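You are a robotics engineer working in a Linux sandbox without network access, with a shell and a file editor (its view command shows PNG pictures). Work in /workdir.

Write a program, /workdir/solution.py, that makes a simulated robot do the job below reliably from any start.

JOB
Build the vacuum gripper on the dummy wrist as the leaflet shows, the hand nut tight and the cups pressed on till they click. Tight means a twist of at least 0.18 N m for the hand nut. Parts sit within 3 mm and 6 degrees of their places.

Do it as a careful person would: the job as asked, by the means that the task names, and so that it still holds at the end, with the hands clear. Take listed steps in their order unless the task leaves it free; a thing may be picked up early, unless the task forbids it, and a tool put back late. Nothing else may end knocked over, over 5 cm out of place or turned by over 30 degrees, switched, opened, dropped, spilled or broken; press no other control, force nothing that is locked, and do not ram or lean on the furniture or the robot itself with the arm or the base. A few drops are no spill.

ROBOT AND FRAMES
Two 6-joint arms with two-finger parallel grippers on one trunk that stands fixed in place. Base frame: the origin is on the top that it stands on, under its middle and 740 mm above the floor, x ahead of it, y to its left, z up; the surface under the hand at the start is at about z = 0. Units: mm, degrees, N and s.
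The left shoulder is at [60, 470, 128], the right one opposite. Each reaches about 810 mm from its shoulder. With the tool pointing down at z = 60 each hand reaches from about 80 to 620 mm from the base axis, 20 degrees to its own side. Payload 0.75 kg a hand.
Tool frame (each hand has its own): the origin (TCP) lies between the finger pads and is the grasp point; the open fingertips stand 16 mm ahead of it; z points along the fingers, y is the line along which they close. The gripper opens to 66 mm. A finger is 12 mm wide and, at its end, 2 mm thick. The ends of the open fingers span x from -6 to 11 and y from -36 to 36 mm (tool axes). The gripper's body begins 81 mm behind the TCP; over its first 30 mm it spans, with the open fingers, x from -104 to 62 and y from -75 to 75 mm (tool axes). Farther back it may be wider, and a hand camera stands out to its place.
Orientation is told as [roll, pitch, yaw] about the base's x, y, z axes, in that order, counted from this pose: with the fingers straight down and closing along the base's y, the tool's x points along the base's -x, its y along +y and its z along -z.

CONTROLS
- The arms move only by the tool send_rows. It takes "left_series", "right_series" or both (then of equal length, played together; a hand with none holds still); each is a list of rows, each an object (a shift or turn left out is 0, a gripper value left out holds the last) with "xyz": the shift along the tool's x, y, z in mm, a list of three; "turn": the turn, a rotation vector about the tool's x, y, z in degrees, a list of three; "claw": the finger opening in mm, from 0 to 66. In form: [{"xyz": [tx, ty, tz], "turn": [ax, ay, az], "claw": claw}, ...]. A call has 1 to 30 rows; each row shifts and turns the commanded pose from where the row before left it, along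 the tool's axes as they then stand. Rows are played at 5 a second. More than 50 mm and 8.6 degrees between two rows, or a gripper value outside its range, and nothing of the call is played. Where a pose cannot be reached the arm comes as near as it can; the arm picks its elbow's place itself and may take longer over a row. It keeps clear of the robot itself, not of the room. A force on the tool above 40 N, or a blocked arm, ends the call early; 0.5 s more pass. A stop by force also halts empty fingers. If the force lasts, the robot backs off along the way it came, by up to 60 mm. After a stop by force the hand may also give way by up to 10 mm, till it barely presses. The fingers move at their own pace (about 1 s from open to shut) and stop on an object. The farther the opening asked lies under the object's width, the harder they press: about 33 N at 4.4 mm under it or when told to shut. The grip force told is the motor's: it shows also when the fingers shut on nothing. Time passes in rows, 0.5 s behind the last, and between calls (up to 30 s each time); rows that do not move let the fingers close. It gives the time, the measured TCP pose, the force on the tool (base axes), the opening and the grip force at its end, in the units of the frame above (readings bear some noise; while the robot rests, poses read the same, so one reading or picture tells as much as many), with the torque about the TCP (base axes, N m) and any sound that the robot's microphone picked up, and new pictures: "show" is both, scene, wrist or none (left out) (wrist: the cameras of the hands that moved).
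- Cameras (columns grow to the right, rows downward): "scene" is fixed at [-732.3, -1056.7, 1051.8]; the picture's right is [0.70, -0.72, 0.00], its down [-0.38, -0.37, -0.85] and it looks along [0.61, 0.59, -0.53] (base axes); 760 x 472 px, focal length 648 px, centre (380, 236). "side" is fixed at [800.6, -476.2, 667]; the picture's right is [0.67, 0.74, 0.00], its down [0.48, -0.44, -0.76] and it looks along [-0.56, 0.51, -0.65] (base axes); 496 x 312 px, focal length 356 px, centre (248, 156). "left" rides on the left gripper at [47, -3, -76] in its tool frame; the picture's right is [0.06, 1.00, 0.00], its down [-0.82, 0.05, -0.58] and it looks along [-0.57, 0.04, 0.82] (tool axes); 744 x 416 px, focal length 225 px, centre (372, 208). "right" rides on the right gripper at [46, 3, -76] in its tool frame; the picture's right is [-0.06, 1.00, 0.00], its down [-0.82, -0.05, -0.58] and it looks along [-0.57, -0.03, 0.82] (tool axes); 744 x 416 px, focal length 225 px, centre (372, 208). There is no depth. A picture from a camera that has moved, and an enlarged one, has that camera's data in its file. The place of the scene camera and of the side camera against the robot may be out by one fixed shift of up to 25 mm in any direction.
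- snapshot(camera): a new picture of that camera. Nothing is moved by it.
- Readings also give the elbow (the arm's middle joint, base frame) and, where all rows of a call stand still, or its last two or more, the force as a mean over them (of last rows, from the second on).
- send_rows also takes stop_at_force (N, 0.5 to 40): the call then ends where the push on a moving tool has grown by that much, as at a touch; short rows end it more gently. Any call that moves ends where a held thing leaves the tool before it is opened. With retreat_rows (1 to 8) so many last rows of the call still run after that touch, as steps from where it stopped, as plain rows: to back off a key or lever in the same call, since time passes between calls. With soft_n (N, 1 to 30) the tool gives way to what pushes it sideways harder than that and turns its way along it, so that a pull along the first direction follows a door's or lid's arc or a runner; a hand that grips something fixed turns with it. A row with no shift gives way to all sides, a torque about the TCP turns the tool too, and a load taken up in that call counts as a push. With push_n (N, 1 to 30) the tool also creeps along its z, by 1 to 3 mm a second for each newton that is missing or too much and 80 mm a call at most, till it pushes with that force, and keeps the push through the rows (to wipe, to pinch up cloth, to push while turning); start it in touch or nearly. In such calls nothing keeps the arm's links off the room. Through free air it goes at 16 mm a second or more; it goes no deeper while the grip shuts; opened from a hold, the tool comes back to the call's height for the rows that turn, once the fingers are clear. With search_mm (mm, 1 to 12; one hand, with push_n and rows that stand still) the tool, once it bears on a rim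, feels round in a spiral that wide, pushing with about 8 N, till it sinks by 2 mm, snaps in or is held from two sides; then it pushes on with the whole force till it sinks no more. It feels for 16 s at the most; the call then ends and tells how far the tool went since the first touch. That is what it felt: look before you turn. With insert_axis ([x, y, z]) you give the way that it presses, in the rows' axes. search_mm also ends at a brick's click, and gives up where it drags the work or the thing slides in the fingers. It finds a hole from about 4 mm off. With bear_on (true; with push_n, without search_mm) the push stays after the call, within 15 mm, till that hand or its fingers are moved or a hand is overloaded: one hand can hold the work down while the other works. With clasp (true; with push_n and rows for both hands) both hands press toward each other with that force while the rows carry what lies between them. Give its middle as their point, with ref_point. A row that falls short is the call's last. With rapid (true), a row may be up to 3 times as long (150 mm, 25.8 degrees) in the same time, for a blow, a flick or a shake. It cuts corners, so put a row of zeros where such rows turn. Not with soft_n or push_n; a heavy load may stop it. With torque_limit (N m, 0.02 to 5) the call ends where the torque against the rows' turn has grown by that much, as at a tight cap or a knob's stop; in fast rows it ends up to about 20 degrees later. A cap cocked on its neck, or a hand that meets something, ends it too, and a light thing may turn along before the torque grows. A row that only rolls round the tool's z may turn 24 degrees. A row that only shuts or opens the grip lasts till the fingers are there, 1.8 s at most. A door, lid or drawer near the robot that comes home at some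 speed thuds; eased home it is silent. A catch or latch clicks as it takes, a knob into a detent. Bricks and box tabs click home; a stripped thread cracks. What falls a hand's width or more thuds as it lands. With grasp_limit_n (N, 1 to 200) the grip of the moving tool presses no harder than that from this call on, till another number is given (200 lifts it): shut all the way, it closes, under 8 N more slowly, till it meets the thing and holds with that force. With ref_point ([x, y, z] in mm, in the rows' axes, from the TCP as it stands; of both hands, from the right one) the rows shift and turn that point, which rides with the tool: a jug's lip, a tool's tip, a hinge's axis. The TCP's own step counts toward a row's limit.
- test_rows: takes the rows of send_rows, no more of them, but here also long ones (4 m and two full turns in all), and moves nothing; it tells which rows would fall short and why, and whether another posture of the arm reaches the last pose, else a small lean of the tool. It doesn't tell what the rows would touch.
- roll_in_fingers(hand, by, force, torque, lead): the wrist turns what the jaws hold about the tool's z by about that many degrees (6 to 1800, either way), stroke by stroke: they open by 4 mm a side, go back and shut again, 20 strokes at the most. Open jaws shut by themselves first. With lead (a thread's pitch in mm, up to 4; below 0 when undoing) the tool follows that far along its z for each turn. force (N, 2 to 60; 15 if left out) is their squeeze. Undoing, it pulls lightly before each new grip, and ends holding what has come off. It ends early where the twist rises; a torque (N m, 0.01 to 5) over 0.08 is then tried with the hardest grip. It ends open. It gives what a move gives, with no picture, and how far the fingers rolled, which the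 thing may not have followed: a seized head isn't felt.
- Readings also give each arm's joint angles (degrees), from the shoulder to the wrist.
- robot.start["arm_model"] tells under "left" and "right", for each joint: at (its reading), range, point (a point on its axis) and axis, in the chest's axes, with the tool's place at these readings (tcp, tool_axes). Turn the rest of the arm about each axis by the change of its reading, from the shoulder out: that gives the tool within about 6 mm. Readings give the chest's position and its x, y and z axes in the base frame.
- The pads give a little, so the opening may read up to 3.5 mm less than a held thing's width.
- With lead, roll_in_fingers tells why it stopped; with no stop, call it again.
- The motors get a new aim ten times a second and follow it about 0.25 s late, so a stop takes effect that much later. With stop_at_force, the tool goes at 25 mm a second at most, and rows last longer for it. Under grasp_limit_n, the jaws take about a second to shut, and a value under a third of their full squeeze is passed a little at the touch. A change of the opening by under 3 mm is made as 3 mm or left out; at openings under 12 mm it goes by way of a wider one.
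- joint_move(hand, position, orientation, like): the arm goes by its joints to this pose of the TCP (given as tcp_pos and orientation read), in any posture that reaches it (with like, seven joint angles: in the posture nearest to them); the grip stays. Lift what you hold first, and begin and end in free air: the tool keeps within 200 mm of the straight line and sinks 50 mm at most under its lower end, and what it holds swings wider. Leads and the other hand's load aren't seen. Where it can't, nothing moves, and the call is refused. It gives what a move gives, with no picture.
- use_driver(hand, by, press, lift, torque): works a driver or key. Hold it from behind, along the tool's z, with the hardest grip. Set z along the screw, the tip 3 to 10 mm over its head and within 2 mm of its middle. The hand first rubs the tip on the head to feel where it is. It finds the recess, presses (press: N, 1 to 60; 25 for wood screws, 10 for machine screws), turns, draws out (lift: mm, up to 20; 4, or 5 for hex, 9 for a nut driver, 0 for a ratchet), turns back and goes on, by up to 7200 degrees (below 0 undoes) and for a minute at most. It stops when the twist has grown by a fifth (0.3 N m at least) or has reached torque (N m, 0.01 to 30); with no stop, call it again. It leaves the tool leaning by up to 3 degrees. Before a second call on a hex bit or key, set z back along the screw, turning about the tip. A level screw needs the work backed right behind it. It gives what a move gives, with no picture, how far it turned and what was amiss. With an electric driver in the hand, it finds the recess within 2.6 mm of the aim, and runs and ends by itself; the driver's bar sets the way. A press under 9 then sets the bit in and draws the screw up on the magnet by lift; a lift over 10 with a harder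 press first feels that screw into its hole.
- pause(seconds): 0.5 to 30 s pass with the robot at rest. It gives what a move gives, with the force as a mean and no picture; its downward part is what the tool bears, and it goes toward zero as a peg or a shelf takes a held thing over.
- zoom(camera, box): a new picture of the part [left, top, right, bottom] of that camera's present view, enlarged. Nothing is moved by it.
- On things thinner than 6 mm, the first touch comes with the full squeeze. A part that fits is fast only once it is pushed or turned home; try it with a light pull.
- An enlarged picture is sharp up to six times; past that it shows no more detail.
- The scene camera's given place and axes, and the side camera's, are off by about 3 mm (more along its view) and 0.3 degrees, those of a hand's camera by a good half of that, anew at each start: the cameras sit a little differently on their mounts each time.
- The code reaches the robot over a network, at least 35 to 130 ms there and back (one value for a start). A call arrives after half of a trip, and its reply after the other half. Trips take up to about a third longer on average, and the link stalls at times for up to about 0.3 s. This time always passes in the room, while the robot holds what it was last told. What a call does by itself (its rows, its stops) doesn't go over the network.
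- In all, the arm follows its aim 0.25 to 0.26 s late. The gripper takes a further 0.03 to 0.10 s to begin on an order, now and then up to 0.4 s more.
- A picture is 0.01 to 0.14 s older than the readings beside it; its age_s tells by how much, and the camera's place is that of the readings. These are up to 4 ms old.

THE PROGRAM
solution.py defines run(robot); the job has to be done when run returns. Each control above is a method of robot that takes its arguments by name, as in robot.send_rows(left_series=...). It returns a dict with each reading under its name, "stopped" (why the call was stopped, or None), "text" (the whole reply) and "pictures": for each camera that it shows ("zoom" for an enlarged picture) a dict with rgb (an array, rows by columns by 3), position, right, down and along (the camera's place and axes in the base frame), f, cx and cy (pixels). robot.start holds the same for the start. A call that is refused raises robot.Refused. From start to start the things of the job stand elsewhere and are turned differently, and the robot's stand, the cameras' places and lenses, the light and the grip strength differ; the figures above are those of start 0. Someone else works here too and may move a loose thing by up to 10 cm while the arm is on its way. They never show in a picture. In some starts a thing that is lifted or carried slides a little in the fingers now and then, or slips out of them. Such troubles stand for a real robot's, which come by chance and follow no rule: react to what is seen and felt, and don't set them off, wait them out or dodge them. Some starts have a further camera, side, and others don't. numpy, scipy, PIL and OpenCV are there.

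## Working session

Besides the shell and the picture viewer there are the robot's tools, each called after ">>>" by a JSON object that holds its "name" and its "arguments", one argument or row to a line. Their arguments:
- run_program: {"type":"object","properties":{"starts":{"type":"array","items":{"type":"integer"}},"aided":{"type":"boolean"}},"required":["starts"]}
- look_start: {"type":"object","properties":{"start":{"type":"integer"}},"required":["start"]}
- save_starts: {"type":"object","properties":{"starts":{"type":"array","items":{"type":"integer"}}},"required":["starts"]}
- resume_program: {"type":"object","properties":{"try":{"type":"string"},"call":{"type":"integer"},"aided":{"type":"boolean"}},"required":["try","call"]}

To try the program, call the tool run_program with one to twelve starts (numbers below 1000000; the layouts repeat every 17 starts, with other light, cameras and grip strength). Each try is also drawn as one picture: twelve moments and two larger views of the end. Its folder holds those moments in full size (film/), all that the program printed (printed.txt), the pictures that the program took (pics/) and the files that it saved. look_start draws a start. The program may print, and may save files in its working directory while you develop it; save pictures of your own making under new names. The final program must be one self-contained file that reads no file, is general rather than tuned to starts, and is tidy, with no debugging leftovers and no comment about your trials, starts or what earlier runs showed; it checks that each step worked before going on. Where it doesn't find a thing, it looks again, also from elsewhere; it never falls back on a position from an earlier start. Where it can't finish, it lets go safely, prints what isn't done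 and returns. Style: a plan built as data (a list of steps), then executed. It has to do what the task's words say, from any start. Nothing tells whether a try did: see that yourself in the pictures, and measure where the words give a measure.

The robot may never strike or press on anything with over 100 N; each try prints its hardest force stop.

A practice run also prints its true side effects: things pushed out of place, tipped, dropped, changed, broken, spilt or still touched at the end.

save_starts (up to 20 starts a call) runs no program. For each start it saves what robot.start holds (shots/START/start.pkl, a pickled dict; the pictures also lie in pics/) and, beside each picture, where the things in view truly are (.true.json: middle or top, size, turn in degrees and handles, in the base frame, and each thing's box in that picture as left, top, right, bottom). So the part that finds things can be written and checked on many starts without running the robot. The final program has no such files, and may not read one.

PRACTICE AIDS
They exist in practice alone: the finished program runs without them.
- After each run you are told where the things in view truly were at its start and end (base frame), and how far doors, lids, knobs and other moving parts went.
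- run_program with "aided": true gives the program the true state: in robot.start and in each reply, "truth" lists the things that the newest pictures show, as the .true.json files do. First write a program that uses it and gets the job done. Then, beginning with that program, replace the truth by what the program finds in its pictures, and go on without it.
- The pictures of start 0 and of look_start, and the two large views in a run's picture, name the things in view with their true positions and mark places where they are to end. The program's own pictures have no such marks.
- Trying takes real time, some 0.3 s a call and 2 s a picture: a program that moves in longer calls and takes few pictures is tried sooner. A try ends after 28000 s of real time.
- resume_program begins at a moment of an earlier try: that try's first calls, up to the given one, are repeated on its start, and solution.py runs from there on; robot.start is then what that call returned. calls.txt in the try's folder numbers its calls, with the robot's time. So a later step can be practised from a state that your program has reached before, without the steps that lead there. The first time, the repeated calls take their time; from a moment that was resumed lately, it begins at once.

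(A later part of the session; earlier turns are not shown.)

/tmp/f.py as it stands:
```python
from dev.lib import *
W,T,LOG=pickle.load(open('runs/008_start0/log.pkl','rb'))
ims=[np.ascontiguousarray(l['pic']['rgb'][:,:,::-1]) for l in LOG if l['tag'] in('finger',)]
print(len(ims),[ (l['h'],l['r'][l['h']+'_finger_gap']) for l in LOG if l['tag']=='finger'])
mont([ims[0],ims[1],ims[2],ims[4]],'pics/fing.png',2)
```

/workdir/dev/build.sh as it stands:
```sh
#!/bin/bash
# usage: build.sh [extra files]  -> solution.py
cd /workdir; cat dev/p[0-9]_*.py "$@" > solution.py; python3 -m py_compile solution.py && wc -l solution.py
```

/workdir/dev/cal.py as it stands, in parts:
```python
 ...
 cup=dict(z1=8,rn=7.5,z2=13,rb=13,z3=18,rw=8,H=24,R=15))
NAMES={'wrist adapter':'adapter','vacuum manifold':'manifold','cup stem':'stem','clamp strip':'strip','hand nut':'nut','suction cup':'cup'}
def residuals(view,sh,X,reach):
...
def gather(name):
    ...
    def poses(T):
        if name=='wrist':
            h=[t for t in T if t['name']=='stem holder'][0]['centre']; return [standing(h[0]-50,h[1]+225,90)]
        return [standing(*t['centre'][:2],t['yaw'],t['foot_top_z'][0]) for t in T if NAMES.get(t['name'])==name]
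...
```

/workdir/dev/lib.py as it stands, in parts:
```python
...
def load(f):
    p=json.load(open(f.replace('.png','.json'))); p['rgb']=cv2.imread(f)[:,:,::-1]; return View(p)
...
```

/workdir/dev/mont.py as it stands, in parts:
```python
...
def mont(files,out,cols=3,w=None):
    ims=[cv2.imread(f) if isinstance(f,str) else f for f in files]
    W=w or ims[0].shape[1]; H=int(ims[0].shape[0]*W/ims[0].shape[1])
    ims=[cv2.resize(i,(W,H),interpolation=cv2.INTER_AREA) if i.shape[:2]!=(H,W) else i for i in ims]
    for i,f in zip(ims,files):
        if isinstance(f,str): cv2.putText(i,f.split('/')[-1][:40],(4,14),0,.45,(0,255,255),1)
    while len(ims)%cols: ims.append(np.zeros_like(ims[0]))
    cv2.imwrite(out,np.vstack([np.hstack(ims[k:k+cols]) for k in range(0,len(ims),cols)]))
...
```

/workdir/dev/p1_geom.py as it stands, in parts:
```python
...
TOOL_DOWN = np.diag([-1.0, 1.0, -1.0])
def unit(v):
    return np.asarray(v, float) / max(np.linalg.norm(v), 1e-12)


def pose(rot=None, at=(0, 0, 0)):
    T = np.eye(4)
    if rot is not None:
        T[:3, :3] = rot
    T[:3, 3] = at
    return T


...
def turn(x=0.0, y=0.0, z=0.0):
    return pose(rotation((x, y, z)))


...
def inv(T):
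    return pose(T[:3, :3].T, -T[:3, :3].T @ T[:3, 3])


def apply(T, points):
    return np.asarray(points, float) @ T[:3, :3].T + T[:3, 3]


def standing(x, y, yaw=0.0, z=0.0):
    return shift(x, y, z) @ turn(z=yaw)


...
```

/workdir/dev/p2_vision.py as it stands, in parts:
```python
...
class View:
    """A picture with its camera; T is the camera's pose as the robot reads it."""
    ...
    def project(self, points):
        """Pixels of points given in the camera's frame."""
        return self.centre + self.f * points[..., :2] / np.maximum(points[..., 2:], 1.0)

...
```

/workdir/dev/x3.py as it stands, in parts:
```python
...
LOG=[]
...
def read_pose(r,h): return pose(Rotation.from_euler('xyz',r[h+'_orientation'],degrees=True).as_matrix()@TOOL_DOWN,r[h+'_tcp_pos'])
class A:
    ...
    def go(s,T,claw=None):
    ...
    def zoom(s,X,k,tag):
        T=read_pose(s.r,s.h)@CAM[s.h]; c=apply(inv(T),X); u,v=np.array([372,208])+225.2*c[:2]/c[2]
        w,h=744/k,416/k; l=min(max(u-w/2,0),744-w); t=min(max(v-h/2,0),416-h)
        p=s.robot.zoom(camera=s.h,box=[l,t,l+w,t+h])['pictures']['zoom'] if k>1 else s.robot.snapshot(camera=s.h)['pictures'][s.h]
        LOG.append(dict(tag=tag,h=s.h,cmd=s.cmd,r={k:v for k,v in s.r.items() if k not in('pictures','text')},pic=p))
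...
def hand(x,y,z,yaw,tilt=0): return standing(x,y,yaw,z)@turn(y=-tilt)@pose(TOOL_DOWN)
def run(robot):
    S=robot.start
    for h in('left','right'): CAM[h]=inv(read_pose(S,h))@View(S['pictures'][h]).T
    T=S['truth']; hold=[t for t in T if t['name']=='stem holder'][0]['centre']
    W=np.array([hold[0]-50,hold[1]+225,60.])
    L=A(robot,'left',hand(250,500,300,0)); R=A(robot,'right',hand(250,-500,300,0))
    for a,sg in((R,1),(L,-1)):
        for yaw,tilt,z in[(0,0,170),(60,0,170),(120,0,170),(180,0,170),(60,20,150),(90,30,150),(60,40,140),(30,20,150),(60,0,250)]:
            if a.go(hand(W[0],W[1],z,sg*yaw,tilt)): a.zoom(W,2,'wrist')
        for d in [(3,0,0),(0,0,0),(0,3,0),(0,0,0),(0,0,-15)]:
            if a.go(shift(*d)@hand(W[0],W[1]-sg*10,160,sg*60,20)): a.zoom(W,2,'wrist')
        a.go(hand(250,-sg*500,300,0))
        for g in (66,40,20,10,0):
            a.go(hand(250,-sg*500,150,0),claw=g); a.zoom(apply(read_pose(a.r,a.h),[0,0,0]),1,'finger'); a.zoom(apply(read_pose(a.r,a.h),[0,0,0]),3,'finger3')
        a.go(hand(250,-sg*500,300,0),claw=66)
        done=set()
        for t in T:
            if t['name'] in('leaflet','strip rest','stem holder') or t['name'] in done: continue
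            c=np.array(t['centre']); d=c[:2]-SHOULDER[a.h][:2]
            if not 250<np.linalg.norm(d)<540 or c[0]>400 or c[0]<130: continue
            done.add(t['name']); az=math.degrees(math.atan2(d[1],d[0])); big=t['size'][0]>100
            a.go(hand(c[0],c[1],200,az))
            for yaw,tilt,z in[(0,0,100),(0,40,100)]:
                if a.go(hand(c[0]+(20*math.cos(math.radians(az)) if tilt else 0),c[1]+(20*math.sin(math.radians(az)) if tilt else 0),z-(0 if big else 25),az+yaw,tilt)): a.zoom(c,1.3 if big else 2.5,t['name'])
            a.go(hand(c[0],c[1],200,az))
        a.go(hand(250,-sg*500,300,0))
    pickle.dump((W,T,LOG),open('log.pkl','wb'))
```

View /workdir/pics/s0.png

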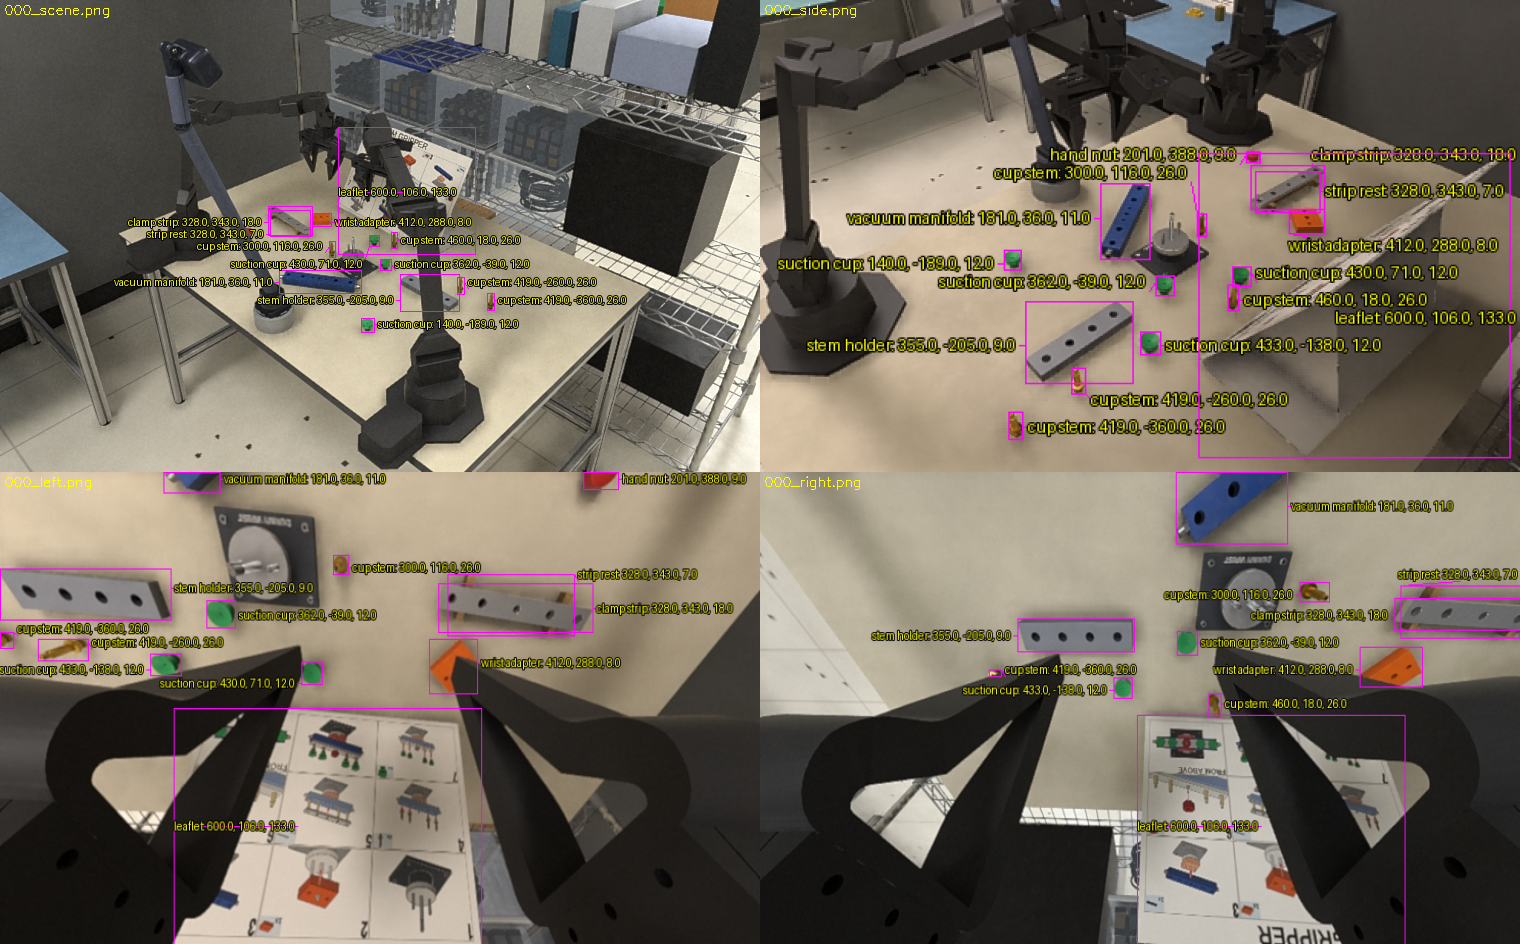

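View /workdir/pics/fing.png

```text
The path /workdir/pics/fing.png does not exist. Please provide a valid path.
```

```bash
cd /workdir; echo $PYTHONPATH; cat > dev/py <<'E'
#!/bin/bash
cd /workdir; PYTHONPATH=$PYTHONPATH:/workdir exec python3 "$@"
E
chmod +x dev/py; dev/py /tmp/f.py
```

```text
10 [('right', 66.1), ('right', 40.0), ('right', 19.9), ('right', 10.1), ('right', 0.0), ('left', 66.1), ('left', 40.0), ('left', 19.9), ('left', 10.1), ('left', 0.0)]
```

View /workdir/pics/fing.png

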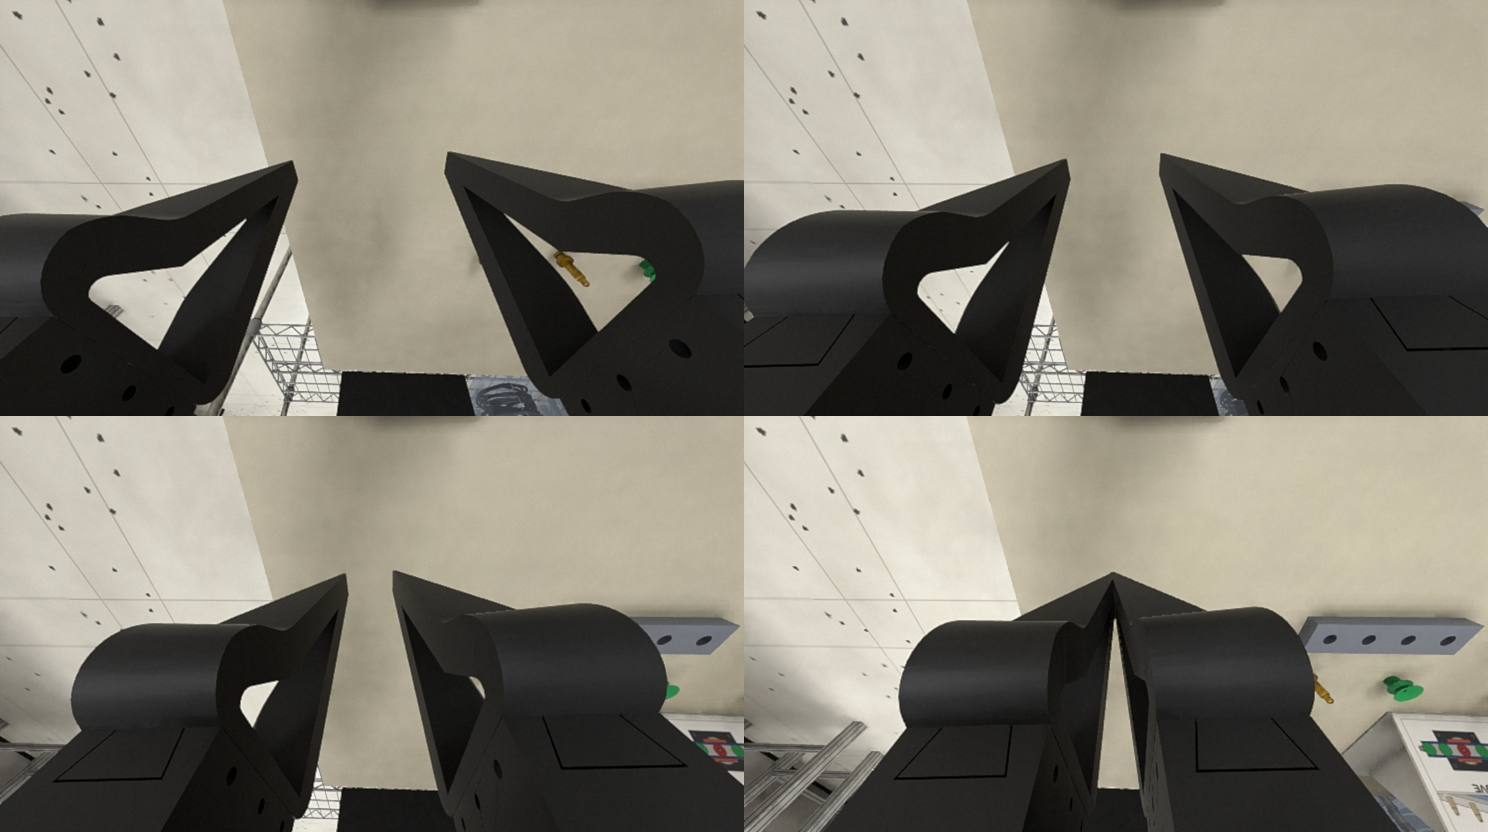

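```bash
cd /workdir; cat > /tmp/f.py <<'E'
from dev.lib import *
ims=[]
for s in range(17):
    T={}
    for f in glob.glob(f'shots/{s}/pics/*.true.json'):
        d=json.load(open(f)); d=d if isinstance(d,list) else d.get('things',d)
        for t in d: T[(t['name'],tuple(t['centre']))]=t
    T=list(T.values())
    if s==0: print([t for t in T if t['name']=='leaflet'])
    im=np.full((260,380,3),255,np.uint8); k=.33
    P=lambda x,y:(int(190-y*k),int(240-x*k))
    col={'wrist adapter':(0,120,255),'vacuum manifold':(200,60,0),'cup stem':(0,170,200),'clamp strip':(90,90,90),'hand nut':(0,0,220),'suction cup':(0,160,0),'stem holder':(160,160,160),'strip rest':(80,140,180),'leaflet':(0,0,0)}
    for t in T:
        X=standing(*t['centre'][:2],t['yaw']); a,b=t['size'][0]/2,t['size'][1]/2
        cv2.polylines(im,[np.array([P(*apply(X,(i*a,j*b,0))[:2]) for i,j in((1,1),(1,-1),(-1,-1),(-1,1))])],True,col[t['name']],2 if a<40 else 1)
        if t['name']=='stem holder' and s!=15:
            X=standing(t['centre'][0]-50,t['centre'][1]+225,90); cv2.polylines(im,[np.array([P(*apply(X,(i*55,j*45,0))[:2]) for i,j in((1,1),(1,-1),(-1,-1),(-1,1))])],True,(0,0,0),2)
        if t['name']=='leaflet': print(s,t['centre'],t['yaw'],t['size'],len(T))
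    cv2.circle(im,P(0,0),15,(0,0,0)); cv2.circle(im,P(60,470),25,(0,0,0)); cv2.circle(im,P(60,-470),25,(0,0,0)); cv2.putText(im,str(s),(5,15),0,.5,(0,0,0)); im[0]=0; im[:,0]=0
    ims.append(im)
mont(ims,'pics/lay.png',4)
E
dev/py /tmp/f.py
```

```text
[{'name': 'leaflet', 'centre': [600.0, 106.0, 133.0], 'size': [420.0, 193.0, 265.0], 'yaw': -92.0, 'tilt': 0, 'foot_top_z': [0.0, 265.0], 'box': [170, 208, 471, 416]}]
0 [600.0, 106.0, 133.0] -92.0 [420.0, 193.0, 265.0] 15
1 [619.0, -11.0, 133.0] -86.0 [420.0, 193.0, 265.0] 15
2 [575.0, -163.0, 133.0] -90.0 [420.0, 193.0, 265.0] 15
3 [597.0, 15.0, 133.0] -95.0 [420.0, 193.0, 265.0] 15
4 [605.0, -41.0, 133.0] -88.0 [420.0, 193.0, 265.0] 15
5 [564.0, -157.0, 133.0] -86.0 [420.0, 193.0, 265.0] 15
6 [572.0, -163.0, 133.0] -96.0 [420.0, 193.0, 265.0] 15
7 [561.0, -50.0, 133.0] -97.0 [420.0, 193.0, 265.0] 15
8 [622.0, -37.0, 133.0] -82.0 [420.0, 193.0, 265.0] 15
9 [580.0, 29.0, 133.0] -103.0 [420.0, 193.0, 265.0] 15
10 [554.0, 17.0, 133.0] -85.0 [420.0, 193.0, 265.0] 15
11 [576.0, -119.0, 133.0] -93.0 [420.0, 193.0, 265.0] 15
12 [584.0, 2.0, 133.0] -86.0 [420.0, 193.0, 265.0] 15
13 [609.0, -89.0, 133.0] -75.0 [420.0, 193.0, 265.0] 15
14 [518.0, -188.0, 133.0] -103.0 [420.0, 193.0, 265.0] 15
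15 [572.0, 26.0, 133.0] -80.0 [420.0, 193.0, 265.0] 15
```

View /workdir/pics/lay.png

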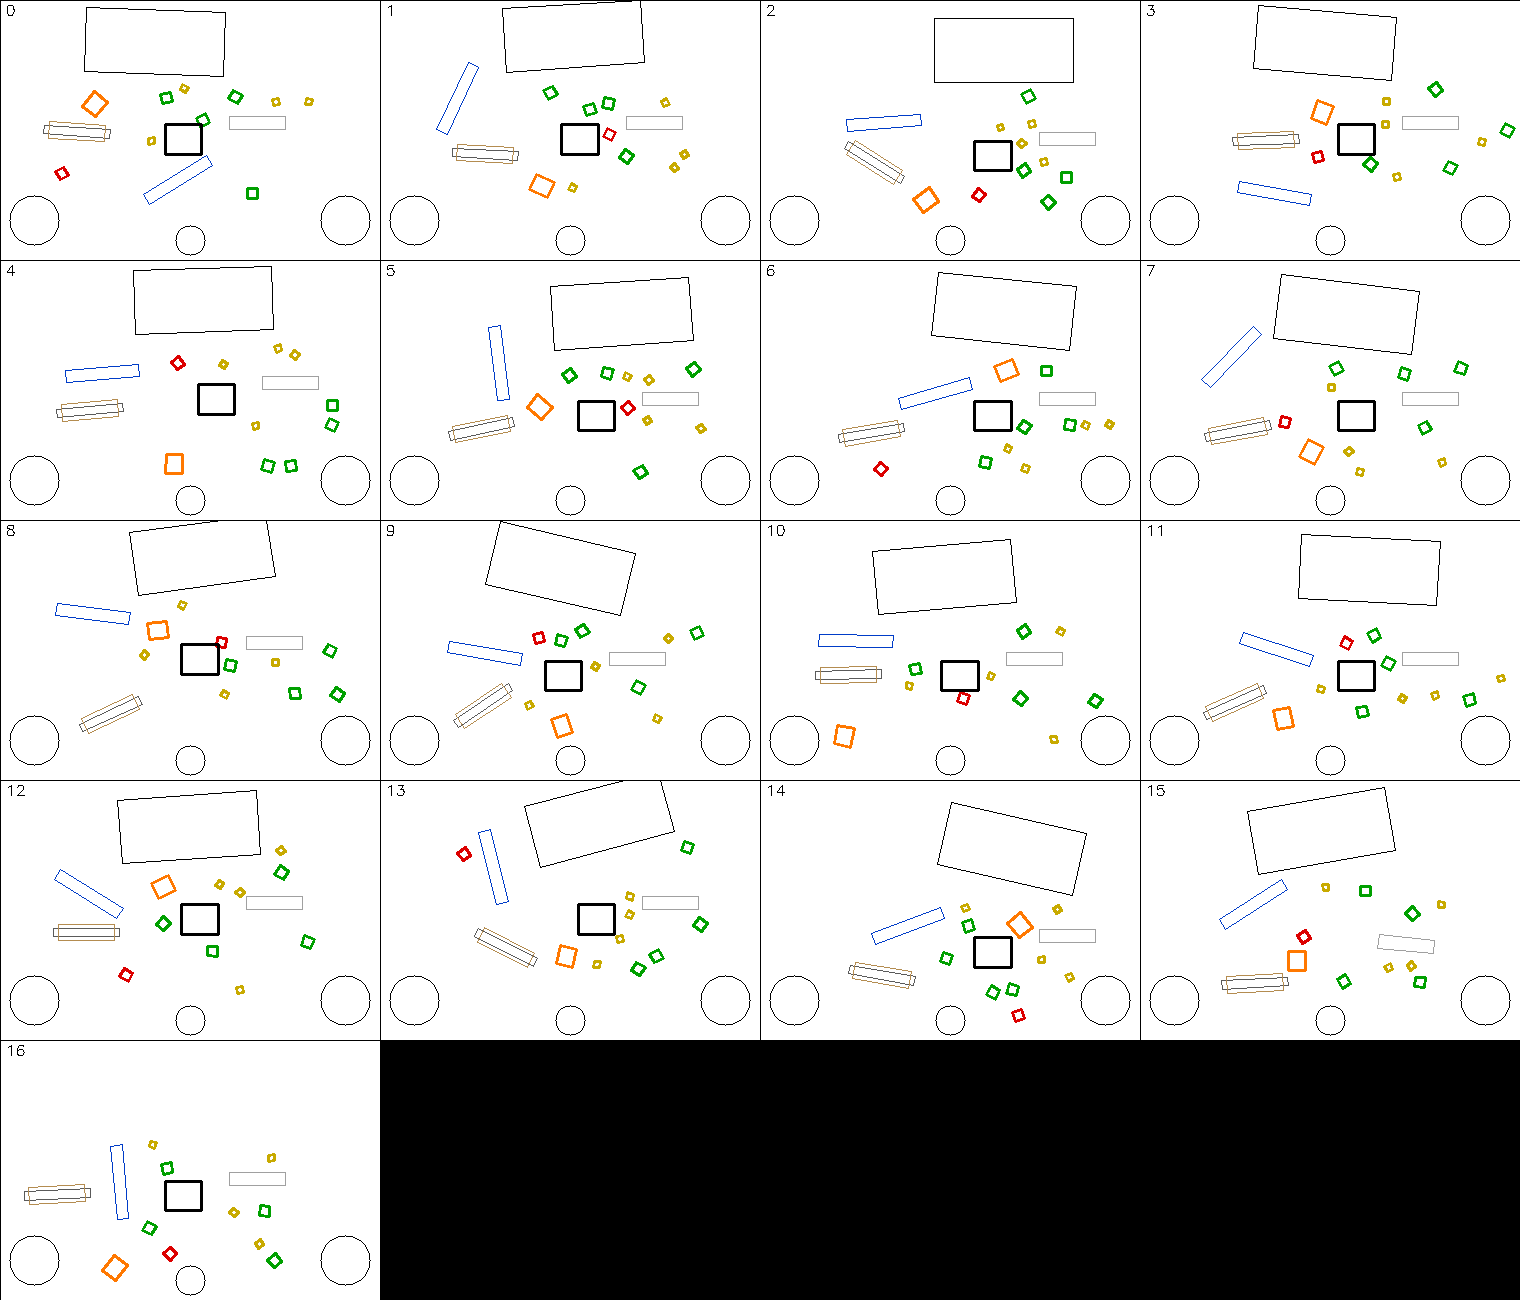

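```bash
cd /workdir; sed -n '1,/^def hand/p' dev/x3.py > dev/xa.py; cat > dev/x5.py <<'E'
def run(robot):
    S=robot.start; v=View(S['pictures']['side'])
    R=A(robot,'right',hand(150,-600,300,-30))
    P=np.array([330.,-60,230])
    al=unit(P-v.T[:3,3]); dn=unit(v.T[:3,1]-al*(v.T[:3,1]@al)); rt=np.cross(dn,al)
    T=pose(np.c_[al,np.cross(dn,al),dn],P+dn*60)
    L=A(robot,'left',T)
    for a,g in((0,66),(0,10),(90,10),(180,10),(-90,66)):
        print(L.go(T@turn(z=a),claw=g))
        c=v.project(apply(inv(v.T),P)); w,h=496/2.2,312/2.2
        p=robot.zoom(camera='side',box=[c[0]-w/2,c[1]-h/2,c[0]+w/2,c[1]+h/2])['pictures']['zoom']
        c=v.project(apply(inv(v.T),P+dn*40)); w,h=496/5,312/5
        p2=robot.zoom(camera='side',box=[c[0]-w/2,c[1]-h/2,c[0]+w/2,c[1]+h/2])['pictures']['zoom']
        LOG.append((a,g,read_pose(L.r,'left'),p,p2))
    pickle.dump(LOG,open('log.pkl','wb'))
E
dev/build.sh dev/xa.py dev/x5.py
```

```text
406 solution.py
```

>>> {"name": "run_program", "arguments": {
  "starts": [0]
}}

```text
start 0: the program ran to its end; ended at 29 s after 18 calls; force stops 0; side effects: none; picture: runs/011_start0/film.png
truly, at the start (base frame, mm): wrist adapter middle [412.0, 288.0, 8.0], turned 140.0 degrees; vacuum manifold middle [181.0, 36.0, 11.0], turned -58.0 degrees; cup stem middle [300.0, 116.0, 26.0], turned 91.0 degrees; cup stem middle [419.0, -260.0, 26.0], turned 11.0 degrees; cup stem middle [460.0, 18.0, 26.0], turned 150.0 degrees; cup stem middle [419.0, -360.0, 26.0], turned 84.0 degrees; clamp strip middle [328.0, 343.0, 18.0], turned -94.0 degrees; hand nut middle [201.0, 388.0, 9.0], turned -151.0 degrees; suction cup middle [430.0, 71.0, 12.0], turned 102.0 degrees; suction cup middle [140.0, -189.0,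 12.0], turned -1.0 degrees; suction cup middle [362.0, -39.0, 12.0], turned -64.0 degrees; suction cup middle [433.0, -138.0, 12.0], turned -120.0 degrees; stem holder middle [355.0, -205.0, 9.0], turned -90.0 degrees; strip rest middle [328.0, 343.0, 7.0], turned -94.0 degrees; leaflet middle [600.0, 106.0, 133.0], turned -92.0 degrees
truly, at the end (base frame, mm): wrist adapter middle [412.0, 288.0, 8.0], turned 140.0 degrees; vacuum manifold middle [181.0, 36.0, 11.0], turned -58.0 degrees; cup stem middle [300.0, 116.0, 26.0], turned 91.0 degrees; cup stem middle [419.0, -260.0, 26.0], turned 11.0 degrees; cup stem middle [460.0, 18.0, 26.0], turned 150.0 degrees; cup stem middle [419.0, -360.0, 26.0], turned 84.0 degrees; clamp strip middle [328.0, 343.0, 18.0], turned -94.0 degrees; hand nut middle [201.0, 388.0, 9.0], turned -151.0 degrees; suction cup middle [430.0, 71.0, 12.0], turned 102.0 degrees; suction cup middle [140.0, -189.0, 12.0], turned -1.0 degrees; suction cup middle [362.0, -39.0, 12.0], turned -64.0 degrees; suction cup middle [433.0, -138.0, 12.0], turned -120.0 degrees; stem holder middle [355.0, -205.0, 9.0], turned -90.0 degrees; leaflet middle [600.0, 106.0, 133.0], turned -92.0 degrees
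True
True
True
True
True
```

```bash
cd /workdir; cat > /tmp/f.py <<'E'
from dev.lib import *
L=pickle.load(open('runs/011_start0/log.pkl','rb'))
ims=[]
for a,g,T,p,p2 in [L[i] for i in(0,1,2,4)]:
    v=View(p); k=1.5
    im=(255*(v.rgb[:,:,::-1]/255.)**.6).astype(np.uint8)
    im=cv2.resize(im,None,fx=k,fy=k,interpolation=cv2.INTER_CUBIC)
    ax=1 if a in(0,180) else 0
    P=lambda q:tuple(int(x) for x in (v.project(apply(inv(v.T)@T,q))+.5)*k)
    e=np.eye(3)[ax]
    for s in range(-120,121,20): cv2.line(im,P(e*s+(0,0,20)),P(e*s+(0,0,-200)),(0,0,255) if s==0 else (0,200,0),1); cv2.putText(im,str(s),P(e*(s)+(0,0,27)),0,.3,(255,0,0))
    for z in range(-200,21,20): cv2.line(im,P(e*120+(0,0,z)),P(-e*120+(0,0,z)),(0,0,255) if z==0 else (0,200,0),1); cv2.putText(im,str(z),P(e*125+(0,0,z)),0,.35,(255,0,0))
    ims.append(im)
mont(ims,'pics/hand.png',2)
E
dev/py /tmp/f.py
```

```text
(no output)
```

View /workdir/pics/hand.png

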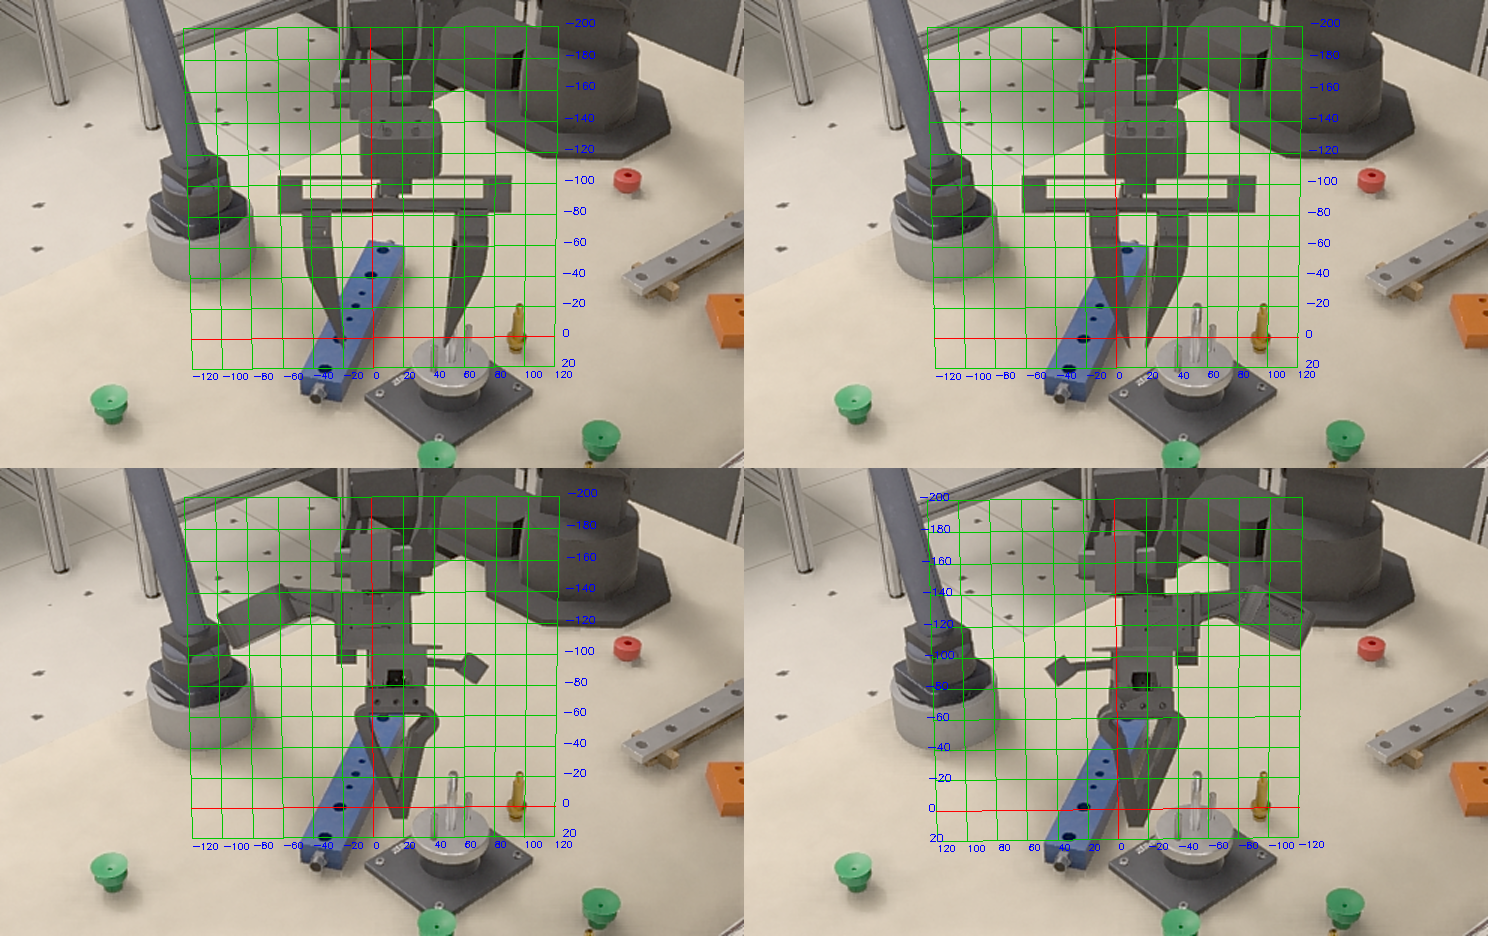

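```bash
cd /workdir; cat > /tmp/f.py <<'E'
from dev.lib import *
def read_pose(r,h): return pose(Rotation.from_euler('xyz',r[h+'_orientation'],degrees=True).as_matrix()@TOOL_DOWN,r[h+'_tcp_pos'])
W,T,LOG=pickle.load(open('runs/008_start0/log.pkl','rb'))
ims=[]
for l in [l for l in LOG if l['tag']=='finger3']:
    h=l['h']; g=l['r'][h+'_finger_gap']
    if not(g>60 or 15<g<25): continue
    v=View(l['pic']); C=inv(v.T)@read_pose(l['r'],h)
    im=(255*(v.rgb[:,:,::-1]/255.)**.5).astype(np.uint8).copy()
    P=lambda q:tuple(int(x*16) for x in v.project(apply(C,q)))
    for s in(-1,1):
        for x in(-10,-5,0,5,10,15): cv2.line(im,P((x,s*g/2,20)),P((x,s*g/2,-20)),(0,0,255) if x==0 else (0,200,0),1,cv2.LINE_AA,4)
        for z in(20,16,10,0,-10,-20): cv2.line(im,P((-10,s*g/2,z)),P((15,s*g/2,z)),(255,0,0) if z==16 else (0,200,0),1,cv2.LINE_AA,4)
    ims.append(im)
mont(ims,'pics/fing.png',2)
E
dev/py /tmp/f.py
```

```text
(no output)
```

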